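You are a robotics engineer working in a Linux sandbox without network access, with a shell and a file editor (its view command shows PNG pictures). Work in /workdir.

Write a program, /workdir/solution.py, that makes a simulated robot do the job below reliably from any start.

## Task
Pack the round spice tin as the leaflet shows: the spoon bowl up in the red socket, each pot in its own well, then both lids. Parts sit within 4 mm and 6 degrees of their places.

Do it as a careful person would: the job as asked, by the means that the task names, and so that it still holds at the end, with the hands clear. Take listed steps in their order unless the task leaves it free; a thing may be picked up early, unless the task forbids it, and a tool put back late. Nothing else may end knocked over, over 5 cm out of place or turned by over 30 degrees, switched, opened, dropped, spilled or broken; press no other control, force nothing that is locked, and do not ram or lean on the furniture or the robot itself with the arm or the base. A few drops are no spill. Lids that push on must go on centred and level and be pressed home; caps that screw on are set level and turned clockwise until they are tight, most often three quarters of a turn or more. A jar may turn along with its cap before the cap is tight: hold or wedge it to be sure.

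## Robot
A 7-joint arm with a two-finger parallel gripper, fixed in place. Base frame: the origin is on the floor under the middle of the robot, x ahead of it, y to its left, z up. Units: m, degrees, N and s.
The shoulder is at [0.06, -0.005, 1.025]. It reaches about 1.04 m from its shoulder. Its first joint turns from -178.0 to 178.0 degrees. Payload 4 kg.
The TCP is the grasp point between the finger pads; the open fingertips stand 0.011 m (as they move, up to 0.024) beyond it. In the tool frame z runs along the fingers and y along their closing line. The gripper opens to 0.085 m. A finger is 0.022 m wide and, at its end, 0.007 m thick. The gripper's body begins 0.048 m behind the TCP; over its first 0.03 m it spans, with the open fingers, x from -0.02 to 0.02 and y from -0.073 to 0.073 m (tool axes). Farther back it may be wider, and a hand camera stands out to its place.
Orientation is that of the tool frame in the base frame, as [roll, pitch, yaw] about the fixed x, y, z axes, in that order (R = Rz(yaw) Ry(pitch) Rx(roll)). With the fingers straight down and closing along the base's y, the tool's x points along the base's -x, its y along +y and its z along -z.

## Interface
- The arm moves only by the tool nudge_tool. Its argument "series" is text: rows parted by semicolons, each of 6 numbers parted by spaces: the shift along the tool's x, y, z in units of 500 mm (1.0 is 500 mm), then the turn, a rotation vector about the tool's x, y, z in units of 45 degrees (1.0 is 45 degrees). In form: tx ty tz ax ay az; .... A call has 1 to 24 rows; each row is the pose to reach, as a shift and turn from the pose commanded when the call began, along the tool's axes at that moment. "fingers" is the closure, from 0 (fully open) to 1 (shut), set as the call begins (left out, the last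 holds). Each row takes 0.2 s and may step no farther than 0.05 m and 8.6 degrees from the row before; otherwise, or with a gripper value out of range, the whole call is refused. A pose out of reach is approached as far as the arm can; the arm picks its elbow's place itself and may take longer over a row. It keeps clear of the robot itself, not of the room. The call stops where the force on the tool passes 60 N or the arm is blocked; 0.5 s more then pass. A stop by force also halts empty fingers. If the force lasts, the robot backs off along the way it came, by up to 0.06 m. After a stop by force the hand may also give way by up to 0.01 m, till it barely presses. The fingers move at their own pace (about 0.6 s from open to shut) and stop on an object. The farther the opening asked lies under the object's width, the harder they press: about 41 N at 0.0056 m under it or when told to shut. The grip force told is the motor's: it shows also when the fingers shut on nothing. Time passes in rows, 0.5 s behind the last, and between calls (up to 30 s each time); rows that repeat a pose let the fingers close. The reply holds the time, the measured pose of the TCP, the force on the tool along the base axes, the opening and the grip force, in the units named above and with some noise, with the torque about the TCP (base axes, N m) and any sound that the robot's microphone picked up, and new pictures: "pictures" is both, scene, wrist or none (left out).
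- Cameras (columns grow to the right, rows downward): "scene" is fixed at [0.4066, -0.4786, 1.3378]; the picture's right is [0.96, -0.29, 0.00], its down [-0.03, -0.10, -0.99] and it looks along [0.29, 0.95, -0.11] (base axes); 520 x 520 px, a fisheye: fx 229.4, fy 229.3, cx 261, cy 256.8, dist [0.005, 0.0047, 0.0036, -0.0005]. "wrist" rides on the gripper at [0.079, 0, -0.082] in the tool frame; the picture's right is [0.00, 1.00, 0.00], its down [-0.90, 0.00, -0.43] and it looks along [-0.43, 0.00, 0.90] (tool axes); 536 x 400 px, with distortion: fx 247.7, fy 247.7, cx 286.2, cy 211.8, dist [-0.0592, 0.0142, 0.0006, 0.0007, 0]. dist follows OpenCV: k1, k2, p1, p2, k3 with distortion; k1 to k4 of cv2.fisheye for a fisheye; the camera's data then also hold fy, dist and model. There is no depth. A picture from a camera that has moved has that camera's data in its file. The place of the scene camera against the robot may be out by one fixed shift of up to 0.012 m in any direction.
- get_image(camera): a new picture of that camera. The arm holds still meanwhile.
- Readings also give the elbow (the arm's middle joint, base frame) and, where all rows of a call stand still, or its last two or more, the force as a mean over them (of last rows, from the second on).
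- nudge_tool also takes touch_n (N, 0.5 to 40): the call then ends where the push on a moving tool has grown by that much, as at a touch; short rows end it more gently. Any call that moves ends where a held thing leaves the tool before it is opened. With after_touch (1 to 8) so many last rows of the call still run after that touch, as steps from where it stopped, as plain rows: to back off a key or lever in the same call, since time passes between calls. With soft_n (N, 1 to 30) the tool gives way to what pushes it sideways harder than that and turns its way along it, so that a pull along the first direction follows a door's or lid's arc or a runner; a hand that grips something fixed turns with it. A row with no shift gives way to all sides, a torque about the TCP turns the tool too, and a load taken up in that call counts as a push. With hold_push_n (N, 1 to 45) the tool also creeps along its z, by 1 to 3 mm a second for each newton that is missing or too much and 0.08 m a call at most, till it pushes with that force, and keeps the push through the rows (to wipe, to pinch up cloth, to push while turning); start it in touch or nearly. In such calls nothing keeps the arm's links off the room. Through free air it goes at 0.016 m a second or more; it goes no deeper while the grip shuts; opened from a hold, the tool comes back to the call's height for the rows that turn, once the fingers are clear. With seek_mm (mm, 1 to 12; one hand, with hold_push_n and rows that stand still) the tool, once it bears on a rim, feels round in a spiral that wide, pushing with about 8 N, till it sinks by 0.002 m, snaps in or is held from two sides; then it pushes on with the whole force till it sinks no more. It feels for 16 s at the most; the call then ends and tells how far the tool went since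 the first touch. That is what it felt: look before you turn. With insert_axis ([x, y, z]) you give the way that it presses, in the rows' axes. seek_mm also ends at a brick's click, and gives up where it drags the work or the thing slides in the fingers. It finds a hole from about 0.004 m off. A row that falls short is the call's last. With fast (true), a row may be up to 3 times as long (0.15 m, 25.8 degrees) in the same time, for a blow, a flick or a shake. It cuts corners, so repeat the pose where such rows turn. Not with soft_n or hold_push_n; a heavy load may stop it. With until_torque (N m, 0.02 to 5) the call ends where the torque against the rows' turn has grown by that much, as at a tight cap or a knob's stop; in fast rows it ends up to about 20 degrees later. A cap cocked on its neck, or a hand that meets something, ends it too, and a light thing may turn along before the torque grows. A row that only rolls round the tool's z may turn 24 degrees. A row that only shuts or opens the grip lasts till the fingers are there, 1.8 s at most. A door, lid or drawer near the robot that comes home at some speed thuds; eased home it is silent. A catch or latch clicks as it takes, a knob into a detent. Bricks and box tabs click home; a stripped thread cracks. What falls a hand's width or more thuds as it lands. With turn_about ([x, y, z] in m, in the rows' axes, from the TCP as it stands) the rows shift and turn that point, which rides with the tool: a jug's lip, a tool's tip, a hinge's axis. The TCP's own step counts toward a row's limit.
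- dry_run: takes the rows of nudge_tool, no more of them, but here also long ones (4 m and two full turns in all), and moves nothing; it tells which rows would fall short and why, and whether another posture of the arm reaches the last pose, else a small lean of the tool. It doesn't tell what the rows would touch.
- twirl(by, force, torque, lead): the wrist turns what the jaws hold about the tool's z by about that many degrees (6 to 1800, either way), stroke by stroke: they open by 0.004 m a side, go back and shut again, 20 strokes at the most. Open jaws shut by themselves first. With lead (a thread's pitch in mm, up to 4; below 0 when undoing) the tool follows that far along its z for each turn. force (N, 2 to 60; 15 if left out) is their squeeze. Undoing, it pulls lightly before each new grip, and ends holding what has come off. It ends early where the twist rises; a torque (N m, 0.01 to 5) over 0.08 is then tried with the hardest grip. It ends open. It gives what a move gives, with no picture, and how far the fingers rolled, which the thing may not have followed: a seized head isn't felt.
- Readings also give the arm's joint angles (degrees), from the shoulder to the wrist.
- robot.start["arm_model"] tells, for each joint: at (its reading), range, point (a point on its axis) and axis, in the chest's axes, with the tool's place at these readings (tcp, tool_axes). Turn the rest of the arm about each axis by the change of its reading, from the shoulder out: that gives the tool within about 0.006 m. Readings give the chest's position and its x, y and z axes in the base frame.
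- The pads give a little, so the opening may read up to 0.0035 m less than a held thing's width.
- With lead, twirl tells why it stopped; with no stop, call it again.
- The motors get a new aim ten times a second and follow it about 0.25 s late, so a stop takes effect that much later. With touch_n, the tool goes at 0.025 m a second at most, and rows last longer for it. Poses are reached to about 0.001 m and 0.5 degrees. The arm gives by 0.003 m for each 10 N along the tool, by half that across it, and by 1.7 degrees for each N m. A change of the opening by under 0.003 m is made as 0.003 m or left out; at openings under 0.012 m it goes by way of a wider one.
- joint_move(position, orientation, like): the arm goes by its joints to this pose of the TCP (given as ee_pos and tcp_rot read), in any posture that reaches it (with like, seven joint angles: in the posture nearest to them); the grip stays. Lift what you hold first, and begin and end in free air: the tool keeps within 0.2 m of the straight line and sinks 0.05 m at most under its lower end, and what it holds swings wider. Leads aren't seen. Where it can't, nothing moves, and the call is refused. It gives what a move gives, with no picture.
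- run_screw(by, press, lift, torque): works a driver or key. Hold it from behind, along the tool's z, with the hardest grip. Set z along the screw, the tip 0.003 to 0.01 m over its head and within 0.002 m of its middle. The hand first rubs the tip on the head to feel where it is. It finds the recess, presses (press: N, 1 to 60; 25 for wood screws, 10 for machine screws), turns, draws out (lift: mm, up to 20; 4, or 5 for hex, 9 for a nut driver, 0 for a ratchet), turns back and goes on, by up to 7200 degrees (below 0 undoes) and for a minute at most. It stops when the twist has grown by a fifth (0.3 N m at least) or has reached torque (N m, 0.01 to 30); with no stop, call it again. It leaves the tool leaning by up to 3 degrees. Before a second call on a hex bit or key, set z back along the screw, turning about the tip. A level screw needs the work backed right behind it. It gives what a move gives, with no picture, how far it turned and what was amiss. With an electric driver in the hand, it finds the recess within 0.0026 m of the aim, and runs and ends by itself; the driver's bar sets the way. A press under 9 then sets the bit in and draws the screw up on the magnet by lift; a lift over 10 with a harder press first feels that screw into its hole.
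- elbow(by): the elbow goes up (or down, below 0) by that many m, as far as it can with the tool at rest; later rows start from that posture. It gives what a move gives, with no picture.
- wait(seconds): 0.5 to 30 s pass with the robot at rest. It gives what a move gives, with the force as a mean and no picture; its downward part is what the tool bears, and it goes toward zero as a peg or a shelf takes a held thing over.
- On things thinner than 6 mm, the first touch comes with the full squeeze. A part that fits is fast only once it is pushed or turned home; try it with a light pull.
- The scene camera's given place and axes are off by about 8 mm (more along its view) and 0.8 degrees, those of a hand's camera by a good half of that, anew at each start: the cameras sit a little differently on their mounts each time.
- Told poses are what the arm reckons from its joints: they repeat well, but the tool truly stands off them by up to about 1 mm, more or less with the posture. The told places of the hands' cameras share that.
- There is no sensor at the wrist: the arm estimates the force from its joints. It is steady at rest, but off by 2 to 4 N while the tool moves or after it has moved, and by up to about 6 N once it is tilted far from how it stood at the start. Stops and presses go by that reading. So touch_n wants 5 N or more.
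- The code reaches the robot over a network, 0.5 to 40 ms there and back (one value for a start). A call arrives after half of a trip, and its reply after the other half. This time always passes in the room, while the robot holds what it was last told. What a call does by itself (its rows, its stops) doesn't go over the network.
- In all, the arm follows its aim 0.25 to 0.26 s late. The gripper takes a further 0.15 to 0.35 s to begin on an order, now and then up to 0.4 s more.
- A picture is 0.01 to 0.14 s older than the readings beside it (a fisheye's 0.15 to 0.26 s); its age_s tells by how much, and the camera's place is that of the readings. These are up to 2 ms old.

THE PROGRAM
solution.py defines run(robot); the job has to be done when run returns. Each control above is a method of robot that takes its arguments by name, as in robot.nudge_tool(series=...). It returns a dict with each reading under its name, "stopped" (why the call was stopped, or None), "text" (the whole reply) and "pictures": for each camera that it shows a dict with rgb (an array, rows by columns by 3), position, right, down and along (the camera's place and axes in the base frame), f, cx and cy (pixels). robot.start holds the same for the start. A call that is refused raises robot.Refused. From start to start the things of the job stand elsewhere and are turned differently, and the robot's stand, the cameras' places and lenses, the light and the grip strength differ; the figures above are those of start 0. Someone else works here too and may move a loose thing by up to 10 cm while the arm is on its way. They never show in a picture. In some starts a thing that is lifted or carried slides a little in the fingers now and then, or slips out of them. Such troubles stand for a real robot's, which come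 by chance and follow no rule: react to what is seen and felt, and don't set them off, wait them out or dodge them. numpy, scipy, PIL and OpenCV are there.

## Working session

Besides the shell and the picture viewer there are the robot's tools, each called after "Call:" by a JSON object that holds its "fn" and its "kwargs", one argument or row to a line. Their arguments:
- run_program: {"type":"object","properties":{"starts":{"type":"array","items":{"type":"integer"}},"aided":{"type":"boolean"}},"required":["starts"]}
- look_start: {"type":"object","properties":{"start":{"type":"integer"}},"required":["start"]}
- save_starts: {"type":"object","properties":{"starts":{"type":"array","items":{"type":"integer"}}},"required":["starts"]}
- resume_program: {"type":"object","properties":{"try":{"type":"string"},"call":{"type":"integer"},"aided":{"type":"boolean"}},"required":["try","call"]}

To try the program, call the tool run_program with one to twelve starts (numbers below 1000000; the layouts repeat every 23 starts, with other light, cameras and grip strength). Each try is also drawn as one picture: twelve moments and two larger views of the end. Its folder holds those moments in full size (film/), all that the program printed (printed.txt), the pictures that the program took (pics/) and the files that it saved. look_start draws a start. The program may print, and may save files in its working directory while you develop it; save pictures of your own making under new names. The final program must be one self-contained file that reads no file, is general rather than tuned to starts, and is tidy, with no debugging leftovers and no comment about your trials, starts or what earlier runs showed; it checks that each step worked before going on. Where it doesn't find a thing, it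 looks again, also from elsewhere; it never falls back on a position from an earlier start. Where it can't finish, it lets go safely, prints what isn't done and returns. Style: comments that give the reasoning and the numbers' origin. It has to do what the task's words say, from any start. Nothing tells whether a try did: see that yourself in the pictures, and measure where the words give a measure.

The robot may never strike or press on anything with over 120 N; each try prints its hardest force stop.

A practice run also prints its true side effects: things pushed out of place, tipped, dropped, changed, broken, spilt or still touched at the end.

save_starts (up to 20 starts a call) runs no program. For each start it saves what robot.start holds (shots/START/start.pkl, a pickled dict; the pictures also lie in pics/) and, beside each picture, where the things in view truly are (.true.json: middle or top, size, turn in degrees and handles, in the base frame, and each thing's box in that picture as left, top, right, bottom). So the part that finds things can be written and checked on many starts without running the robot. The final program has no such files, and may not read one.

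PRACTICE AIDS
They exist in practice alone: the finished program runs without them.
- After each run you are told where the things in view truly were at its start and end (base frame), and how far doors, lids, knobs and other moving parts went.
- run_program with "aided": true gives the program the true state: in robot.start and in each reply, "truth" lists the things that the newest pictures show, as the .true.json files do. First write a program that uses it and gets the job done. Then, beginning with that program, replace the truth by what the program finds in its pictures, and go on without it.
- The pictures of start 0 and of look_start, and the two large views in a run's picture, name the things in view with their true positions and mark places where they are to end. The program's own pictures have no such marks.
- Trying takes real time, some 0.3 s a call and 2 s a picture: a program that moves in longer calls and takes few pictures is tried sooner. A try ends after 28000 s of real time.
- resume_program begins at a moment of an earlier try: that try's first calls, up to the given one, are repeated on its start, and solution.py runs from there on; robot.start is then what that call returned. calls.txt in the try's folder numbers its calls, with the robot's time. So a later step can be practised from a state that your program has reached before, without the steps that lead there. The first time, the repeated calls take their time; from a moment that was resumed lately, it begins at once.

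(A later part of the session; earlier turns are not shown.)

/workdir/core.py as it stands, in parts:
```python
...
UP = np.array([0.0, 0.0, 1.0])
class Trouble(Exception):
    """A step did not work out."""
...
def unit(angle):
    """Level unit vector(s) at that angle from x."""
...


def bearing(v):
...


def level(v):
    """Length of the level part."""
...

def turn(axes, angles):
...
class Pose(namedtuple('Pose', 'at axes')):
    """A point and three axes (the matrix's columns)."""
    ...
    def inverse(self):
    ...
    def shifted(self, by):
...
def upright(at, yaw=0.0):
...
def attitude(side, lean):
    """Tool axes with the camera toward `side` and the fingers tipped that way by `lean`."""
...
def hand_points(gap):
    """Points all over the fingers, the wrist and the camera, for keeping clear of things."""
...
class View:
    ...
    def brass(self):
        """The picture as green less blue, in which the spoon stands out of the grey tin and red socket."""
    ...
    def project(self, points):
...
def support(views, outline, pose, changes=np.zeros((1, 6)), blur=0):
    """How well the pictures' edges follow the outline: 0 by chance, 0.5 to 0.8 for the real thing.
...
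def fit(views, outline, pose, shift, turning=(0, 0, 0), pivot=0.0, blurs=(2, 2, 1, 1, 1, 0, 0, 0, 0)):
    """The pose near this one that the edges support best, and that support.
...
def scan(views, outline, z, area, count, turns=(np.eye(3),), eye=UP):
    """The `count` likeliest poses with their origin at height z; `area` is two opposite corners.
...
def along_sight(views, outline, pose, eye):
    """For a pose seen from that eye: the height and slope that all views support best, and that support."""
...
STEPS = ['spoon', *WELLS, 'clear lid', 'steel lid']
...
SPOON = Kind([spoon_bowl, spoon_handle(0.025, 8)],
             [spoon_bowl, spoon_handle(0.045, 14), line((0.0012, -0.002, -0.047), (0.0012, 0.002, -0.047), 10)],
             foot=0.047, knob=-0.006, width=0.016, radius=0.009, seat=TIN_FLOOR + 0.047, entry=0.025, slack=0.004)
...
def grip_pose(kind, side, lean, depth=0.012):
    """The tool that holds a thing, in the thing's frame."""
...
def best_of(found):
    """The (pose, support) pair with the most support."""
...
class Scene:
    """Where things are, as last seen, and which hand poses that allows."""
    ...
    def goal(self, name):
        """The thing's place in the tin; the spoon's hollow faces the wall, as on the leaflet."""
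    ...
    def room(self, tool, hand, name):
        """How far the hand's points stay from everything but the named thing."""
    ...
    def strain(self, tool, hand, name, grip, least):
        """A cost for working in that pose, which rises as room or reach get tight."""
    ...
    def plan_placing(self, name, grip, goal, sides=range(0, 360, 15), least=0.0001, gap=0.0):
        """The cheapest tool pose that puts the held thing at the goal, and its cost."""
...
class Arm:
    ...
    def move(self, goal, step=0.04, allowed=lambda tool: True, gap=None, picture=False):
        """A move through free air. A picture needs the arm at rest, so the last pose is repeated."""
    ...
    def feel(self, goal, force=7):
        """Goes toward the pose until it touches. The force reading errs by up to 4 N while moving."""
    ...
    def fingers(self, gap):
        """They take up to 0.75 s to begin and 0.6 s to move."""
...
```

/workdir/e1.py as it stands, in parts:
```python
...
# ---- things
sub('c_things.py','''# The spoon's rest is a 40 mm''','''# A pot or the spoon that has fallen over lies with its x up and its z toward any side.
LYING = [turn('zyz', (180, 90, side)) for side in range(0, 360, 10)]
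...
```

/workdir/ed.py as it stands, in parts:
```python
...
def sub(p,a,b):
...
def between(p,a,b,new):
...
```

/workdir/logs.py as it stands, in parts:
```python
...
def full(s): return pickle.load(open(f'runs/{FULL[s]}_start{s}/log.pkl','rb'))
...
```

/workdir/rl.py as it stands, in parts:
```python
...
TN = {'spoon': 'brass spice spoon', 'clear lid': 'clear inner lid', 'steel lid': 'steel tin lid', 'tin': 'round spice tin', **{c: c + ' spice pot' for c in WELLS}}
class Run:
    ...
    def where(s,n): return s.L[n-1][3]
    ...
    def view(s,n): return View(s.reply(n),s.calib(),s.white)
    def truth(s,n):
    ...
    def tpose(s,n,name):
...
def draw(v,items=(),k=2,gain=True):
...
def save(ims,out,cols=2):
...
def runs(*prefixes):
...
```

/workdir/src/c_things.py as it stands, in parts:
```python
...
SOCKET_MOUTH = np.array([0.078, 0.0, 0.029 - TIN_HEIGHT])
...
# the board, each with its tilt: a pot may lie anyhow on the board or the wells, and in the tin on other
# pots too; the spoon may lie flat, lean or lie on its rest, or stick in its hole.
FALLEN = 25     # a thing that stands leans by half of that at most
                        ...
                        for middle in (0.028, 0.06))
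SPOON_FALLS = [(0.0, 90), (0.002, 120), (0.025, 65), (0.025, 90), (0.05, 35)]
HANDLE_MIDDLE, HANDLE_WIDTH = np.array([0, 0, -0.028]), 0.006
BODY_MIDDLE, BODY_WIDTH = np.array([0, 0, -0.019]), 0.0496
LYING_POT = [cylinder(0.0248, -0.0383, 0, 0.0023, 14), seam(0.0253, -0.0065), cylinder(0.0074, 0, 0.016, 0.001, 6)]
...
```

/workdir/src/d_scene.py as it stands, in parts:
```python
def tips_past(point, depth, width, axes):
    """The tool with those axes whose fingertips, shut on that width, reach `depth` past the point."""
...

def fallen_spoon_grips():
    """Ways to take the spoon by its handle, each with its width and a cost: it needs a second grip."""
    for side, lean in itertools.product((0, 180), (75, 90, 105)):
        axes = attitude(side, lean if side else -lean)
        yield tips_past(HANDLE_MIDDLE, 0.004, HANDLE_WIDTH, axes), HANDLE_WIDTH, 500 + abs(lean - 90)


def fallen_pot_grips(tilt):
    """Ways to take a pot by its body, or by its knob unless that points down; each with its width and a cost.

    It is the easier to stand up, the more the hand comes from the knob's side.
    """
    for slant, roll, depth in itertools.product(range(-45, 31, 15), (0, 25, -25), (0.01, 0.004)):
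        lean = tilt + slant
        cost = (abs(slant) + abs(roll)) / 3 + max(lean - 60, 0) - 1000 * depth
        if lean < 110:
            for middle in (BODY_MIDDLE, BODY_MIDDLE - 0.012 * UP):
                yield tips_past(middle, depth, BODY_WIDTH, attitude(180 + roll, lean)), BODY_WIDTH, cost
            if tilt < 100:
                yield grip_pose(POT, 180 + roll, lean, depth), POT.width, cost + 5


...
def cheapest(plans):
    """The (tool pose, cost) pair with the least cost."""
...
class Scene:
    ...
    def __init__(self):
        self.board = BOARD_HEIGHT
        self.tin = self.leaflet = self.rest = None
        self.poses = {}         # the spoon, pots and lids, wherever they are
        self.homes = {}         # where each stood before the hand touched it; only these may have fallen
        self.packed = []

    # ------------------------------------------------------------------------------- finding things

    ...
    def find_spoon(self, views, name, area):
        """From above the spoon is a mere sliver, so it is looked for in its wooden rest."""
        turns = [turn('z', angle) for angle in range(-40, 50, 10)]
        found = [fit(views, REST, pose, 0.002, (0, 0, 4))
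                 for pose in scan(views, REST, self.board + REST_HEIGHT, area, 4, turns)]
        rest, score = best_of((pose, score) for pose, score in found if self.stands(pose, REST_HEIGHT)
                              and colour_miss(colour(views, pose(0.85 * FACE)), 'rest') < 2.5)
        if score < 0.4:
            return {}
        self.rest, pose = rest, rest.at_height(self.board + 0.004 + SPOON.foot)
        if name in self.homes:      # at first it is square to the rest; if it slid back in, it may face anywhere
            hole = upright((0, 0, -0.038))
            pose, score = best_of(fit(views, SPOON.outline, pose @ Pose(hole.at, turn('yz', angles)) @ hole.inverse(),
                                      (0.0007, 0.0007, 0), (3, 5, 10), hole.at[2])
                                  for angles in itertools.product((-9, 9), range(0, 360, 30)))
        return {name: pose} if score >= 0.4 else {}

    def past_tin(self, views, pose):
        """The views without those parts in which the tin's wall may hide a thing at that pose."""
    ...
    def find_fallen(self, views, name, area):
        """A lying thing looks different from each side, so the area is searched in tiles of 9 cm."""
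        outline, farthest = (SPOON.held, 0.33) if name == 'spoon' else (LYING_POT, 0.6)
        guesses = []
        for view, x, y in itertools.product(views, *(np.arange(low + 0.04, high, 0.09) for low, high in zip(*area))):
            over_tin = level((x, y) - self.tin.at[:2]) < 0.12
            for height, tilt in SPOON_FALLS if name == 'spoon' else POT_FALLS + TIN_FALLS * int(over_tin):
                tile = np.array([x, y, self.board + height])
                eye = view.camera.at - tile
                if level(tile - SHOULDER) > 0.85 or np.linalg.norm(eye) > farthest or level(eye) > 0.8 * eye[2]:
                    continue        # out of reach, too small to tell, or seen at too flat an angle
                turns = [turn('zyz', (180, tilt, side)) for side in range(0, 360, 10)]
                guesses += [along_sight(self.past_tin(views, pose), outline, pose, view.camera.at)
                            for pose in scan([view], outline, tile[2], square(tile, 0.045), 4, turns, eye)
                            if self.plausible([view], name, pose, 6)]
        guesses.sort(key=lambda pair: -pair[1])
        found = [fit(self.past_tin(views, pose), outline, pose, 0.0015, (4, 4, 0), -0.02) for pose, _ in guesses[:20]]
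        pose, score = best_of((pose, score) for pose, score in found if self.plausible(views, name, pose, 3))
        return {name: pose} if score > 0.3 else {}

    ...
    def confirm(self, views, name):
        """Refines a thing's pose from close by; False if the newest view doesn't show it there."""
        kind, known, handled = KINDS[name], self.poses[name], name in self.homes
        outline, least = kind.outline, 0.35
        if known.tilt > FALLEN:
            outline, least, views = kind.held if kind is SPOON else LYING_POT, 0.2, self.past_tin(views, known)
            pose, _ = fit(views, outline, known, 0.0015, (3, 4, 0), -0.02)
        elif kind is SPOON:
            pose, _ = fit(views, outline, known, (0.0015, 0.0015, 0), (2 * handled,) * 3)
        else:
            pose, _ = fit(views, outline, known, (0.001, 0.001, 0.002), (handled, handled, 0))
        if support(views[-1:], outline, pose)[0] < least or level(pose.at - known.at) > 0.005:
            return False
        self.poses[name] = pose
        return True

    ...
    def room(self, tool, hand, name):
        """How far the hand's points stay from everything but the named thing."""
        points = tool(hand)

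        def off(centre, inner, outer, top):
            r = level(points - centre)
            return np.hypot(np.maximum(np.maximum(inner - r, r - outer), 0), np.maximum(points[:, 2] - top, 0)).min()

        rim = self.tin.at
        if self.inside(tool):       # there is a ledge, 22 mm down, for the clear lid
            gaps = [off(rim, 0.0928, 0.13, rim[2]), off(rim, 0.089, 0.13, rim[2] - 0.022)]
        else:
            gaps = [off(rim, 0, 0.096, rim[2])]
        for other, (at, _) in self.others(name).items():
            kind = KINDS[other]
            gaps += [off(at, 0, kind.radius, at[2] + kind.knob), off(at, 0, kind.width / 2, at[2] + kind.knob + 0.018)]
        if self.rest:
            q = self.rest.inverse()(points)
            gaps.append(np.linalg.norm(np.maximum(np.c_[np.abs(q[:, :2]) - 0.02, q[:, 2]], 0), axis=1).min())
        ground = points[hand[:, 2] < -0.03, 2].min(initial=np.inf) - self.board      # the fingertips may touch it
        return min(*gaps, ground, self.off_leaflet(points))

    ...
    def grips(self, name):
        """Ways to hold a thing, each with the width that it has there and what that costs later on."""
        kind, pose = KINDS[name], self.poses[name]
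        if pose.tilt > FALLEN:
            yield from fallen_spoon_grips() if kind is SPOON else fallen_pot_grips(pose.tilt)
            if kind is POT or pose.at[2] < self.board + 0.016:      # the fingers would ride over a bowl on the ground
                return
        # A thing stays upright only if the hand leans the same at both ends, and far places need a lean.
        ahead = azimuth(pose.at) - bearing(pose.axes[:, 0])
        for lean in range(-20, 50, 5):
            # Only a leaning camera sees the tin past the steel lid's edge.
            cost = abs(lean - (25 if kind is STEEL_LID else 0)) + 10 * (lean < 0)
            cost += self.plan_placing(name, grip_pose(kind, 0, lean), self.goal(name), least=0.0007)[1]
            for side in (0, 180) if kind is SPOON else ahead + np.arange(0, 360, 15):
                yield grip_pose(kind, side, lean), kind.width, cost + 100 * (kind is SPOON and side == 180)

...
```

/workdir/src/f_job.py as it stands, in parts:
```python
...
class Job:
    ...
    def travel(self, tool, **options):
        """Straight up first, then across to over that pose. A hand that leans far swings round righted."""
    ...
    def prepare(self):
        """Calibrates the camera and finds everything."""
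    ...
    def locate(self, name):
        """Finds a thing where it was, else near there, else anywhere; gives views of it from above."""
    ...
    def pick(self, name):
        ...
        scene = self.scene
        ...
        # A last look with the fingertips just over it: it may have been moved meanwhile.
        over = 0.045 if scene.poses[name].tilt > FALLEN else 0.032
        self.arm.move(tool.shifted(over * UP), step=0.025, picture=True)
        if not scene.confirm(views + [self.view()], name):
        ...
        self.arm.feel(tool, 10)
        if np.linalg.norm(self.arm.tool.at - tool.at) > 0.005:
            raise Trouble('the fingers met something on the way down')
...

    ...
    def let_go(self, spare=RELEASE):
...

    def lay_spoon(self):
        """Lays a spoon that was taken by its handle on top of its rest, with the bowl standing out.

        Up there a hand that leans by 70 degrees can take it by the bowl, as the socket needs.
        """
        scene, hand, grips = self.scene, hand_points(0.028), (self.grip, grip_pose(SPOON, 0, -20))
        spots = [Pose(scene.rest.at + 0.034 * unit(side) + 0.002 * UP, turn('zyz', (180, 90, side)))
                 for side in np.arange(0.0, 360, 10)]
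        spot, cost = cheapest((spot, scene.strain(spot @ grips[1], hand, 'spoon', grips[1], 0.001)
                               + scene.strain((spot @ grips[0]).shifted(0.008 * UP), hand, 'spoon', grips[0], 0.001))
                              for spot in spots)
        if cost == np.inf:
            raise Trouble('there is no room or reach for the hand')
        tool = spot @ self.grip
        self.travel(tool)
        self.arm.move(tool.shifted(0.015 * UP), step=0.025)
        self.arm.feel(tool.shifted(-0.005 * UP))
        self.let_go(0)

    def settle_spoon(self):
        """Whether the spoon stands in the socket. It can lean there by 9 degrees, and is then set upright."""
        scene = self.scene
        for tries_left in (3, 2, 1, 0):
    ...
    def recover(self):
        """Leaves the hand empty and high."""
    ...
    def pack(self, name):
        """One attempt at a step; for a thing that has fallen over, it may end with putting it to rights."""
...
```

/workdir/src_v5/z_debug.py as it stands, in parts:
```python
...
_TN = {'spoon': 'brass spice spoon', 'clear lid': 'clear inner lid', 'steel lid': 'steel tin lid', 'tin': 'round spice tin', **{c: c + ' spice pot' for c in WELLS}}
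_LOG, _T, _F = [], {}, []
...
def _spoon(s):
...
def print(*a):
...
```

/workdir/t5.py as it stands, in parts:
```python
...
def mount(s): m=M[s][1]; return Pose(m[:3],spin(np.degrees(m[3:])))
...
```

```bash
cd /workdir && cat > t44.py <<'E'
from rl import *
R=Run('029_start44'); ims=[]
for n in (28,29,31,33,41,42,44,46):
    v=R.view(n); c=np.array(R.truth(n)[TN['spoon']]['centre']); u=v.project(c)
    im=draw(v,k=2); ims.append(cv2.getRectSubPix(im,(400,400),(2*float(u[0]),2*float(u[1]))))
save(ims,'v/a.png',4)
for n in range(50,100):
    r=R.L[n-1][2]; t=R.truth(n)[TN['spoon']]
    if 'feel' in R.where(n): print(n,R.where(n),r['ee_pos'],r['finger_gap'],r['force'],t['centre'],t['tilt'],t['yaw'],t['size'])
print(R.truth(50)[TN['tin']])
E
python t44.py; grep -E "find_fallen|plan_grasp|confirm spoon|PRINT" runs/029_start44/full.txt | tail -32
```

```text
65 pick>feel [0.6579, 0.1231, 0.828] 0.0276 [0.7, 0.8, 3.6] [0.647, 0.124, 0.805] 72 -14.0 [0.016, 0.005, 0.058]
76 pick>feel [0.6583, 0.1235, 0.8277] 0.0284 [1.6, -0.4, 2.1] [0.647, 0.124, 0.805] 72 -14.0 [0.016, 0.005, 0.058]
96 pick>feel [0.6577, 0.1246, 0.8276] 0.0284 [-0.3, 1.6, 9.3] [0.647, 0.124, 0.805] 72 -14.0 [0.016, 0.005, 0.058]
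{'name': 'round spice tin', 'centre': [0.668, 0.123, 0.832], 'size': [0.192, 0.192, 0.086], 'yaw': -86.0, 'tilt': 0, 'foot_top_z': [0.789, 0.875]}
   confirm spoon True [ 2.1 -1.1 -2.2] tilt 103/105
PRINT spoon: it slipped out of the fingers
   find_fallen spoon [ 0.8 -0.8 -2.6] tilt 74/72
   find_fallen spoon [ 0.9 -1.2 -2.3] tilt 74/72
   plan_grasp spoon lean -75 twist -7 gap 0.028
   confirm spoon True [ 0.4 -1.  -1.9] tilt 74/72
PRINT spoon: the fingers met something on the way down
   find_fallen spoon [ 0.8 -1.2 -2.2] tilt 74/72
   plan_grasp spoon lean -75 twist -7 gap 0.028
   confirm spoon True [ 0.4 -1.1 -1.9] tilt 74/72
PRINT spoon: the fingers met something on the way down
   find_fallen spoon [ 1.  -1.2 -2.8] tilt 75/72
   plan_grasp spoon lean -75 twist -7 gap 0.028
   confirm spoon False [ 1.  -1.2 -2.8] tilt 75/72
PRINT spoon: it was not where it had been seen
   find_fallen spoon [ 0.5 -0.7 -1.7] tilt 74/72
   plan_grasp spoon lean -75 twist -9 gap 0.028
   confirm spoon True [ 0.4 -0.7 -1.4] tilt 74/72
PRINT spoon: the fingers met something on the way down
   find_fallen spoon [ 0.7 -1.  -2.3] tilt 74/72
   plan_grasp spoon lean -75 twist -8 gap 0.028
   confirm spoon True [ 0.4 -0.8 -1.9] tilt 74/72
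PRINT spoon: the fingers met something on the way down
   find_fallen spoon [ 1.2 -0.9 -2.4] tilt 73/72
   plan_grasp spoon lean -75 twist -8 gap 0.028
   confirm spoon True [ 0.5 -0.8 -1.8] tilt 73/72
PRINT spoon: the fingers met something on the way down
   find_fallen spoon [ 0.9 -1.1 -2.9] tilt 75/72
   plan_grasp spoon lean -75 twist -7 gap 0.028
   confirm spoon True [ 0.4 -1.2 -2.3] tilt 75/72
PRINT spoon: the fingers met something on the way down
PRINT Not done: spoon, red, yellow, white, brown, green, orange, black, clear lid, steel lid.
```

View /workdir/v/a.png

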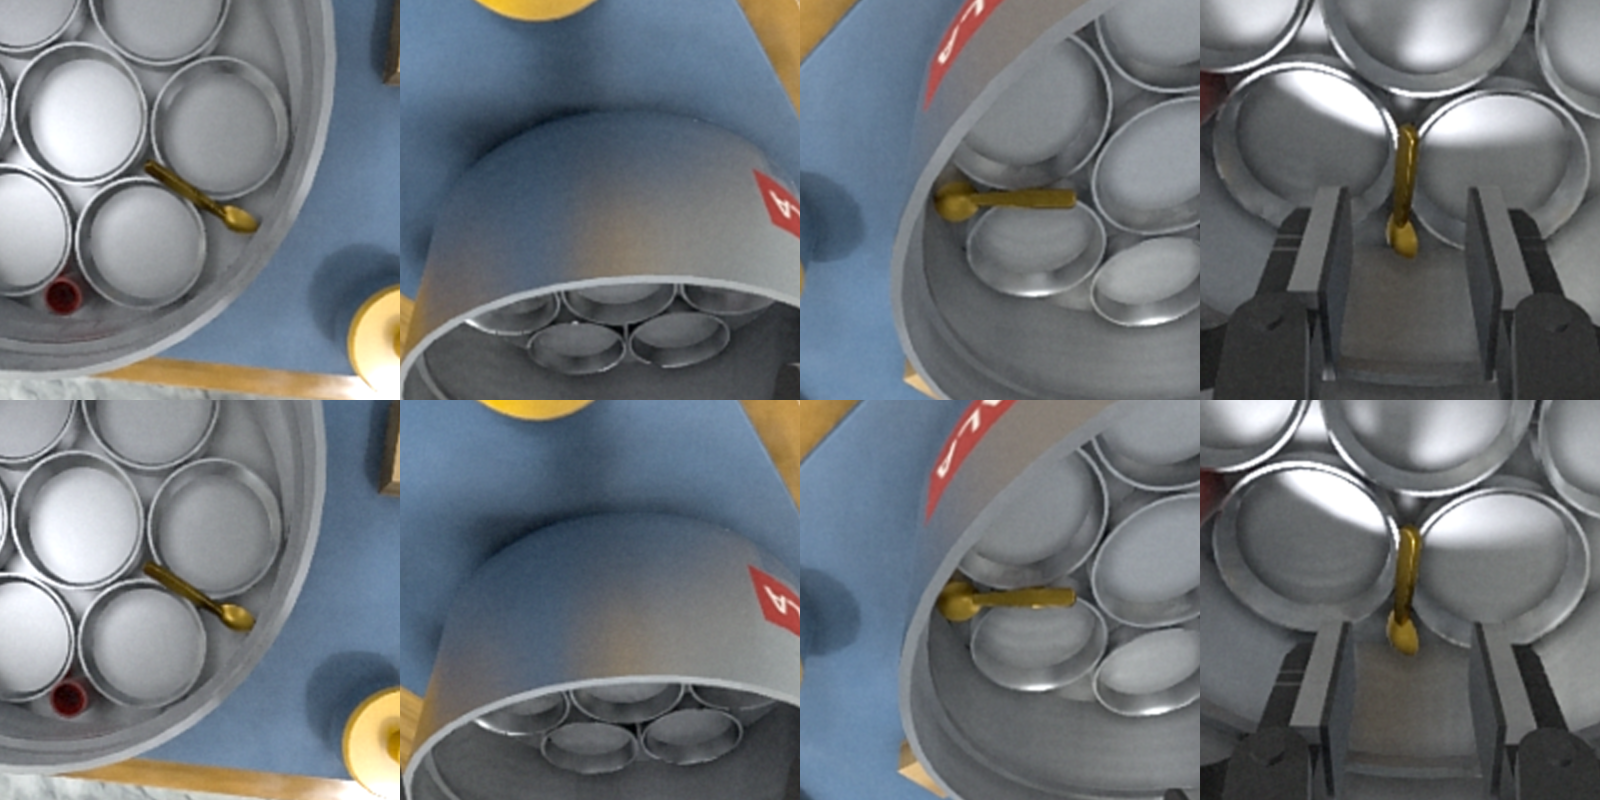

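```bash
cd /workdir && cat > t45.py <<'E'
from rl import *
def scene(R,n=12):
    sc=Scene(); sc.tin=R.tpose(n,'tin'); T=R.truth(n)
    lf=T.get('spice leaflet'); b=T.get('long blue board')
    sc.leaflet=upright((b['centre'][0]+0.15,b['centre'][1]+0.196,0.78))
    for k in STEPS:
        if TN[k] in T: sc.poses[k]=R.tpose(n,k)
    sc.rest=upright(np.array(T['spoon rest']['centre'])+0.011*UP)
    return sc
if __name__=='__main__':
  seen=set()
  for nm,R in runs('020','026','029'):
    k=int(nm.split('start')[1])%23
    if k in seen: continue
    seen.add(k); sc=scene(R); hand=hand_points(0.028)
    leans=[l for l in range(-35,1,5) if sc.plan_placing('spoon',grip_pose(SPOON,0,l),sc.goal('spoon'),least=0.0007)[1]<np.inf]
    g=grip_pose(SPOON,0,min(leans)); out=[]
    for top,far in ((sc.poses['steel lid'].at+0.025*UP,0.019),(sc.rest.at+0.002*UP,0.035)):
        s=''
        for side in range(0,360,10):
            p=Pose(top+far*unit(side),turn('zyz',(180,90,side))); c=sc.strain(p@g,hand,'spoon',g,0.001)
            s+='.' if c==np.inf else str(min(9,int(1000*sc.room(p@g,hand,'spoon'))))
        out.append(s)
    print('%-12s'%nm,min(leans),*out,np.round(sc.poses['steel lid'].at[:2],2))
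E
python t45.py
```

```text
020_start13  -15 ...........666.......666666......... ............................4....... [ 0.53 -0.1 ]
020_start18  -15 .......6....666666666666............ ......................881........... [ 0.64 -0.35]
020_start19  -15 ............666.....6666666......... .................................... [ 0.58 -0.1 ]
020_start2   -15 ............6.......6666666......... .................................... [ 0.52 -0.15]
020_start20  -15 ......4.....26..666666666........... .................................... [ 0.57 -0.31]
020_start21  -15 ...........26666666666666........... .......................1............ [ 0.66 -0.24]
026_start26  -15 .......6....666...66666666.......... .......................7...1........ [ 0.6  -0.21]
026_start27  -15 ............666666666666............ ......................7............. [ 0.64 -0.34]
026_start28  -15 .............66...66666666.......... .................................... [ 0.6  -0.23]
026_start29  -15 ...........3666666666666............ ..................443681............ [ 0.67 -0.34]
026_start30  -15 .............666666666666........... .................................... [ 0.64 -0.23]
026_start31  -15 ............66666666666666.......... ....................3681............ [ 0.64 -0.18]
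026_start32  -15 .......6...66......6666666.......... .......................64224........ [ 0.55 -0.22]
026_start33  -15 ......66.....16666666666............ .................................... [ 0.59 -0.33]
026_start34  -15 ...........66666666666666........... ......................88633......... [ 0.66 -0.27]
026_start35  -15 ...........1666666666666............ .......................1............ [ 0.66 -0.29]
026_start37  -15 .......2...66666666666666........... ....................3............... [ 0.61 -0.28]
029_start38  -15 ............3666666666666........... .................................... [ 0.62 -0.25]
029_start39  -15 .......3...666......6666666......... ......................85....4....... [ 0.56 -0.15]
029_start40  -15 ......5......66.666666666........... .................................... [ 0.59 -0.3 ]
029_start45  -15 ..............666666666666.......... .................................... [ 0.69 -0.12]
029_start46  -15 ............66.....6666666.......... .................................... [ 0.56 -0.22]
029_start47  -15 ........6..3666666666666............ .................................... [ 0.67 -0.32]
```

```bash
cd /workdir && cat > t46.py <<'E'
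from rl import *
import re
for nm,R in runs('025','029_start44','029_start48','024'):
    txt=open(R.dir+'/full.txt').read().split('\n'); last=None; prev=None
    for l in txt:
        m=re.match(r'(\d+) ',l)
        if m: last=int(m.group(1))
        if 'find_fallen spoon [' in l:
            t=R.truth(last)[TN['spoon']]; key=tuple(t['centre'])
            if key==prev: continue
            prev=key
            vs=[R.view(n) for n in [m for m in R.pics if m<=last][-3:]]; c=np.array(t['centre']); out=[]
            for flip in (180,0):
                best=[]
                for side in range(0,360,5):
                    A=turn('zyz',(flip,t['tilt'],side)); p=Pose(c+A@np.array([0.0006,0,0.018]),A); best.append((p,support(vs,SPOON.held,p,blur=1)[0]))
                p0=best_of(best)[0]
                for V in (vs,[v.brass() for v in vs]):
                    p,s=fit(V,SPOON.held,p0,0.0015,(4,4,0),-0.02); out.append('%.2f t%.0f dz%.1f'%(s,p.tilt,1000*(p((-0.0006,0,-0.018))-c)[2]))
            rest=R.truth(last).get('spoon rest')
            print(nm,last,'z %.0f tilt %d'%(1000*(c[2]-0.789),t['tilt']),'up:',out[:2],'down:',out[2:], 'from rest %.0f at %.0f'%(1000*level(p.at-rest['centre']),(bearing(p.at-rest['centre'])-rest['yaw'])%90) if t['tilt']>85 and c[2]>0.808 else '')
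E
python t46.py
```

```text
024_start13 45 z 2 tilt 88 up: ['0.55 t85 dz2.9', '0.68 t86 dz2.4'] down: ['0.54 t90 dz3.2', '0.68 t91 dz2.7'] 
024_start4 45 z 17 tilt 120 up: ['0.47 t120 dz-0.7', '0.59 t120 dz-1.5'] down: ['0.47 t125 dz-0.5', '0.59 t126 dz-1.2'] 
024_start4 62 z 2 tilt 90 up: ['0.56 t91 dz-0.2', '0.64 t91 dz-0.6'] down: ['0.53 t96 dz0.0', '0.61 t95 dz-0.3'] 
024_start4 74 z 2 tilt 90 up: ['0.58 t91 dz-0.8', '0.65 t90 dz-1.1'] down: ['0.55 t96 dz-0.5', '0.62 t95 dz-0.6'] 
024_start4 90 z 2 tilt 90 up: ['0.59 t91 dz-1.0', '0.65 t91 dz-1.3'] down: ['0.55 t95 dz-0.7', '0.62 t95 dz-1.1'] 
024_start4 111 z 24 tilt 90 up: ['0.47 t91 dz-0.2', '0.63 t91 dz-0.4'] down: ['0.45 t96 dz-0.3', '0.60 t95 dz-0.2'] from rest 35 at 43
024_start4 145 z 14 tilt 113 up: ['0.55 t114 dz-0.9', '0.59 t115 dz-1.4'] down: ['0.55 t118 dz-0.7', '0.59 t119 dz-1.1'] 
024_start4 179 z 14 tilt 113 up: ['0.57 t113 dz-0.7', '0.61 t115 dz-1.2'] down: ['0.56 t118 dz-0.3', '0.60 t119 dz-0.9'] 
024_start4 209 z 15 tilt 117 up: ['0.55 t116 dz-0.4', '0.60 t119 dz-0.9'] down: ['0.54 t121 dz-0.1', '0.59 t123 dz-0.5'] 
024_start4 224 z 15 tilt 116 up: ['0.57 t116 dz-0.4', '0.54 t116 dz-1.5'] down: ['0.56 t120 dz0.0', '0.54 t121 dz-1.1'] 
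024_start9 45 z 17 tilt 120 up: ['0.55 t122 dz-1.1', '0.63 t120 dz-1.4'] down: ['0.52 t126 dz-0.9', '0.64 t125 dz-1.2'] 
024_start9 62 z 16 tilt 118 up: ['0.58 t119 dz-0.8', '0.62 t119 dz-1.1'] down: ['0.55 t124 dz-0.7', '0.61 t124 dz-0.9'] 
024_start9 79 z 15 tilt 117 up: ['0.57 t119 dz-0.6', '0.60 t118 dz-0.9'] down: ['0.54 t120 dz0.1', '0.59 t123 dz-0.6'] 
024_start9 95 z 2 tilt 90 up: ['0.55 t91 dz-0.1', '0.68 t91 dz-0.7'] down: ['0.53 t95 dz0.0', '0.65 t96 dz-0.3'] 
024_start9 111 z 2 tilt 90 up: ['0.56 t91 dz0.1', '0.67 t91 dz-0.4'] down: ['0.54 t95 dz0.2', '0.65 t95 dz-0.1'] 
025_start13 77 z 2 tilt 88 up: ['0.63 t87 dz2.0', '0.70 t86 dz1.5'] down: ['0.62 t93 dz2.2', '0.69 t91 dz1.9'] 
025_start13 123 z 23 tilt 90 up: ['0.55 t88 dz2.3', '0.70 t88 dz2.1'] down: ['0.53 t93 dz2.6', '0.68 t93 dz2.3'] from rest 37 at 36
025_start13 141 z 17 tilt 127 up: ['0.41 t126 dz0.3', '0.56 t122 dz0.1'] down: ['0.40 t129 dz0.7', '0.57 t127 dz0.5'] 
025_start13 154 z 15 tilt 123 up: ['0.46 t120 dz0.7', '0.61 t120 dz1.3'] down: ['0.47 t123 dz1.0', '0.62 t125 dz1.7'] 
025_start17 45 z 15 tilt 117 up: ['0.45 t116 dz-0.4', '0.56 t118 dz-1.2'] down: ['0.45 t120 dz0.1', '0.55 t122 dz-1.0'] 
025_start17 80 z 14 tilt 114 up: ['0.56 t116 dz-0.8', '0.62 t115 dz-0.9'] down: ['0.54 t120 dz-0.5', '0.61 t120 dz-0.6'] 
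025_start17 98 z 2 tilt 90 up: ['0.51 t91 dz-0.8', '0.60 t90 dz-0.9'] down: ['0.48 t96 dz-0.9', '0.57 t95 dz-0.7'] 
025_start17 116 z 2 tilt 90 up: ['0.59 t91 dz-0.7', '0.67 t91 dz-1.2'] down: ['0.56 t96 dz-0.5', '0.64 t95 dz-0.9'] 
025_start17 133 z 24 tilt 90 up: ['0.47 t92 dz-1.1', '0.62 t91 dz-1.4'] down: ['0.44 t96 dz-1.3', '0.58 t96 dz-1.1'] from rest 34 at 29
025_start4 55 z 14 tilt 120 up: ['0.44 t113 dz-0.6', '0.58 t116 dz-0.4'] down: ['0.47 t118 dz-0.4', '0.60 t120 dz-0.2'] 
025_start4 89 z 18 tilt 131 up: ['0.43 t126 dz0.3', '0.58 t126 dz-0.4'] down: ['0.46 t132 dz0.4', '0.60 t131 dz0.0'] 
025_start4 102 z 2 tilt 88 up: ['0.52 t87 dz0.6', '0.61 t87 dz0.7'] down: ['0.51 t91 dz1.0', '0.60 t91 dz1.0'] 
025_start4 115 z 2 tilt 88 up: ['0.57 t87 dz1.0', '0.66 t86 dz0.8'] down: ['0.57 t91 dz1.3', '0.66 t91 dz1.1'] 
025_start9 45 z 17 tilt 120 up: ['0.56 t122 dz-0.9', '0.63 t121 dz-1.1'] down: ['0.54 t125 dz-0.7', '0.64 t126 dz-1.0'] 
025_start9 79 z 16 tilt 119 up: ['0.59 t120 dz-0.6', '0.64 t120 dz-1.0'] down: ['0.57 t124 dz-0.2', '0.63 t125 dz-0.7'] 
025_start9 96 z 16 tilt 117 up: ['0.61 t119 dz-1.1', '0.64 t118 dz-1.4'] down: ['0.59 t123 dz-0.9', '0.63 t123 dz-1.1'] 
025_start9 114 z 14 tilt 112 up: ['0.57 t113 dz-1.1', '0.57 t113 dz-1.1'] down: ['0.55 t116 dz-0.6', '0.56 t117 dz-1.7'] 
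025_start9 128 z 2 tilt 90 up: ['0.61 t91 dz-0.5', '0.68 t90 dz-1.2'] down: ['0.58 t96 dz-0.6', '0.65 t95 dz-0.8'] 
029_start44 27 z 17 tilt 105 up: ['0.23 t103 dz-0.3', '0.34 t104 dz-1.5'] down: ['0.23 t106 dz0.4', '0.35 t107 dz-0.5'] 
029_start44 44 z 17 tilt 105 up: ['0.21 t106 dz0.3', '0.31 t101 dz-0.8'] down: ['0.25 t106 dz-1.6', '0.35 t103 dz-0.0'] 
029_start44 57 z 16 tilt 72 up: ['0.38 t73 dz-1.7', '0.42 t72 dz-0.5'] down: ['0.35 t78 dz-1.2', '0.39 t77 dz-0.3'] 
029_start48 27 z 2 tilt 88 up: ['0.61 t86 dz0.9', '0.69 t86 dz0.7'] down: ['0.61 t91 dz1.5', '0.68 t91 dz1.1'] 
029_start48 51 z 23 tilt 90 up: ['0.50 t88 dz1.1', '0.67 t88 dz0.7'] down: ['0.50 t93 dz1.2', '0.67 t93 dz0.9'] from rest 34 at 4
029_start48 65 z 16 tilt 126 up: ['0.43 t122 dz0.2', '0.61 t121 dz-0.5'] down: ['0.47 t125 dz0.3', '0.63 t126 dz-0.2'] 
029_start48 80 z 15 tilt 121 up: ['0.46 t120 dz-0.4', '0.58 t117 dz-0.8'] down: ['0.46 t122 dz-0.1', '0.61 t122 dz-0.6'] 
029_start48 99 z 23 tilt 90 up: ['0.48 t88 dz1.2', '0.66 t87 dz0.8'] down: ['0.48 t93 dz1.6', '0.66 t92 dz1.2'] from rest 34 at 20
029_start48 113 z 2 tilt 88 up: ['0.58 t86 dz1.1', '0.67 t86 dz0.7'] down: ['0.58 t91 dz1.5', '0.68 t90 dz1.0'] 
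029_start48 127 z 2 tilt 88 up: ['0.60 t85 dz1.1', '0.70 t85 dz0.8'] down: ['0.61 t90 dz1.6', '0.71 t90 dz1.1'] 
029_start48 145 z 23 tilt 90 up: ['0.57 t88 dz1.1', '0.66 t88 dz0.8'] down: ['0.54 t92 dz1.2', '0.65 t93 dz0.9'] from rest 33 at 66
029_start48 159 z 2 tilt 88 up: ['0.57 t86 dz1.0', '0.64 t86 dz0.8'] down: ['0.56 t92 dz1.4', '0.63 t91 dz1.1'] 
```

```bash
cd /workdir && cat > /tmp/e.py <<'E'
from ed import *
sub('c_things.py','''# pots too; the spoon may lie flat, lean or lie on its rest, or stick in its hole.''','''# pots too; the spoon may lie flat, lean or lie on something, or stick in its rest's hole.''')
sub('c_things.py','''SPOON_FALLS = [(0.0, 90), (0.002, 120), (0.025, 65), (0.025, 90), (0.05, 35)]
HANDLE_MIDDLE, HANDLE_WIDTH = np.array([0, 0, -0.028]), 0.006
''','''SPOON_FALLS = [(0.005, 90), (0.005, 120), (0.025, 65), (0.028, 90), (0.05, 35)]
HANDLE_WIDTH = 0.006
''')
between('d_scene.py','def fallen_spoon_grips','def fallen_pot_grips','''def fallen_spoon_grips(tilt):
    """Ways to take the spoon by its handle, each with its width and a cost: it needs a second grip.

    The higher a part of the handle lies, the freer it is.
    """
    for side, lean, down in itertools.product((0, 180), (75, 90, 105), (0.024, 0.034, 0.044)):
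        grip = tips_past(-down * UP, 0.004, HANDLE_WIDTH, attitude(side, lean if side else -lean))
        yield grip, HANDLE_WIDTH, 600 + 2 * abs(lean - 90) + 5000 * down * np.cos(np.radians(tilt))


''')
sub('d_scene.py','''            yield from fallen_spoon_grips() if kind is SPOON else fallen_pot_grips(pose.tilt)
''','''            for grip, width, cost in (fallen_spoon_grips if kind is SPOON else fallen_pot_grips)(pose.tilt):
                yield grip, width, cost + self.chance.uniform(0, 30)       # so that a second attempt differs
''')
sub('d_scene.py','''        self.packed = []
''','''        self.packed = []
        self.chance = np.random.default_rng(0)
''')
sub('d_scene.py','''        outline, farthest = (SPOON.held, 0.33) if name == 'spoon' else (LYING_POT, 0.6)
        guesses = []
        for view, x, y in itertools.product(views, *(np.arange(low + 0.04, high, 0.09) for low, high in zip(*area))):
''','''        outline, farthest = (SPOON.held, 0.33) if name == 'spoon' else (LYING_POT, 0.6)
        edges, guesses = [view.brass() if name == 'spoon' else view for view in views], []
        tiles = (np.arange(low + 0.04, high, 0.09) for low, high in zip(*area))
        for (view, edged), x, y in itertools.product(zip(views, edges), *tiles):
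''')
sub('d_scene.py','''along_sight(self.past_tin(views, pose), outline, pose, view.camera.at)
                            for pose in scan([view], outline''','''along_sight(self.past_tin(edges, pose), outline, pose, view.camera.at)
                            for pose in scan([edged], outline''')
sub('d_scene.py','found = [fit(self.past_tin(views, pose)','found = [fit(self.past_tin(edges, pose)')
sub('d_scene.py','''            outline, least, views = kind.held if kind is SPOON else LYING_POT, 0.2, self.past_tin(views, known)
''','''            outline, least = kind.held if kind is SPOON else LYING_POT, 0.2
            views = self.past_tin([view.brass() if kind is SPOON else view for view in views], known)
''')
sub('d_scene.py','itertools.product((-9, 9), range(0, 360, 30))','itertools.product((-9, 9), range(-90, 90, 30))')
sub('d_scene.py',"if it slid back in, it may face anywhere","if it slid back in, it may have turned")
sub('d_scene.py','''off(rim, 0.089, 0.13, rim[2] - 0.022)]
''','''off(rim, 0.089, 0.13, rim[2] - 0.022),
                    off(self.tin(SOCKET_MOUTH), 0, 0.007, rim[2] + SOCKET_MOUTH[2])]
''')
sub('f_job.py','''        over = 0.045 if scene.poses[name].tilt > FALLEN else 0.032
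''','''        # By a fallen thing they may come to rest on whatever it lies on.
        over, short = (0.045, 0.009) if scene.poses[name].tilt > FALLEN else (0.032, 0.005)
''')
sub('f_job.py','tool.at - tool.at) > 0.005:','tool.at - tool.at) > short:')
between('f_job.py','    def lay_spoon','    def settle_spoon','''    def lay_spoon(self):
        """Lays a spoon that was taken by its handle on the steel lid's flat knob, with the bowl standing out.

        Up there a hand that leans by 75 degrees can take it by the bowl, as the socket needs. The
        spoon balances about 15 mm from the bowl's middle, which is put 9 mm beyond the knob's edge.
        """
        self.locate('steel lid')
        scene, hand, grips = self.scene, hand_points(0.028), (self.grip, grip_pose(SPOON, 0, -15))
        top = scene.poses['steel lid'].at + 0.025 * UP
        spots = [Pose(top + 0.021 * unit(side), turn('zyz', (180, 90, side))) for side in np.arange(0.0, 360, 10)]
        costs = np.array([scene.strain((spot @ grips[0]).shifted(0.008 * UP), hand, 'spoon', grips[0], 0.001)
                          + scene.strain(spot @ grips[1], hand, 'spoon', grips[1], 0.001) for spot in spots])
        spot, cost = cheapest(zip(spots, np.roll(costs, 1) + np.roll(costs, -1)))      # it may turn as it is let go
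        if cost == np.inf:
            raise Trouble('there is no room or reach for the hand')
        tool = spot @ self.grip
        self.travel(tool)
        self.arm.move(tool.shifted(0.015 * UP), step=0.025)
        self.arm.feel(tool.shifted(-0.008 * UP))
        self.let_go(0)

''')
E
PYTHONPATH=. python /tmp/e.py
cat > x_spoon.py <<'E'
def _until(job, name, n=5):
    for k in range(n):
        try:
            job.pack(name)
            if name in job.scene.packed: return k + 1
            t = _T[_TN[name]]; print('laid', t['centre'], t['tilt'])
        except (Trouble, job.arm.robot.Refused) as e:
            print(name, e)
            try: job.recover()
            except Trouble as e: print('recover', e); job.recover()
    return 0
def _run(robot):
    job = Job(robot); job.prepare(); sc = job.scene
    rng = np.random.default_rng(int(job.mount.at[0] * 1e7) % 100000)
    for k in range(4):
        n = _until(job, 'spoon', 8)
        print('RES', k, 'attempts', n, _spoon(job), 'tin', _T[_TN['tin']]['centre'][:2])
        if not n or k == 3: break
        sc.packed.clear()
        tool = cheapest(sc.plan_placing('spoon', grip_pose(SPOON, 0, lean), sc.goal('spoon')) for lean in (-10, -5, 0))[0]
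        job.travel(tool, gap=0.023); job.arm.feel(tool, 10); job.arm.fingers(0); job.arm.holding = False
        job.held, job.grip = 'spoon', sc.goal('spoon').inverse() @ job.arm.tool
        f = 0 if rng.random() < 0.4 else rng.uniform(0.05, 0.9)
        h = sc.homes['spoon']
        at = h.at * (1 - f) + f * sc.goal('spoon').at + np.r_[rng.normal(0, 0.002, 2), 0]
        at[2] = h.at[2] + (0.1 if f else rng.uniform(0.025, 0.07))
        t = Pose(at, attitude(rng.uniform(-30, 30), 0) @ job.grip.axes.T) @ job.grip
        try: job.travel(t); job.arm.move(t, allowed=reachable)
        except Trouble as e: print('own', e)
        job.arm.fingers(0.03); job.arm.fingers(0); job.recover()
        c = np.array(_T[_TN['spoon']]['centre'])
        print('fell', 'r %.0f rest %.0f z %.0f' % (1000 * level(c - sc.tin.at), 1000 * level(c - h.at), 1000 * (c[2] - 0.789)), _T[_TN['spoon']]['tilt'])
E
./mk.sh x_spoon.py
```

```text
1435 core.py
```

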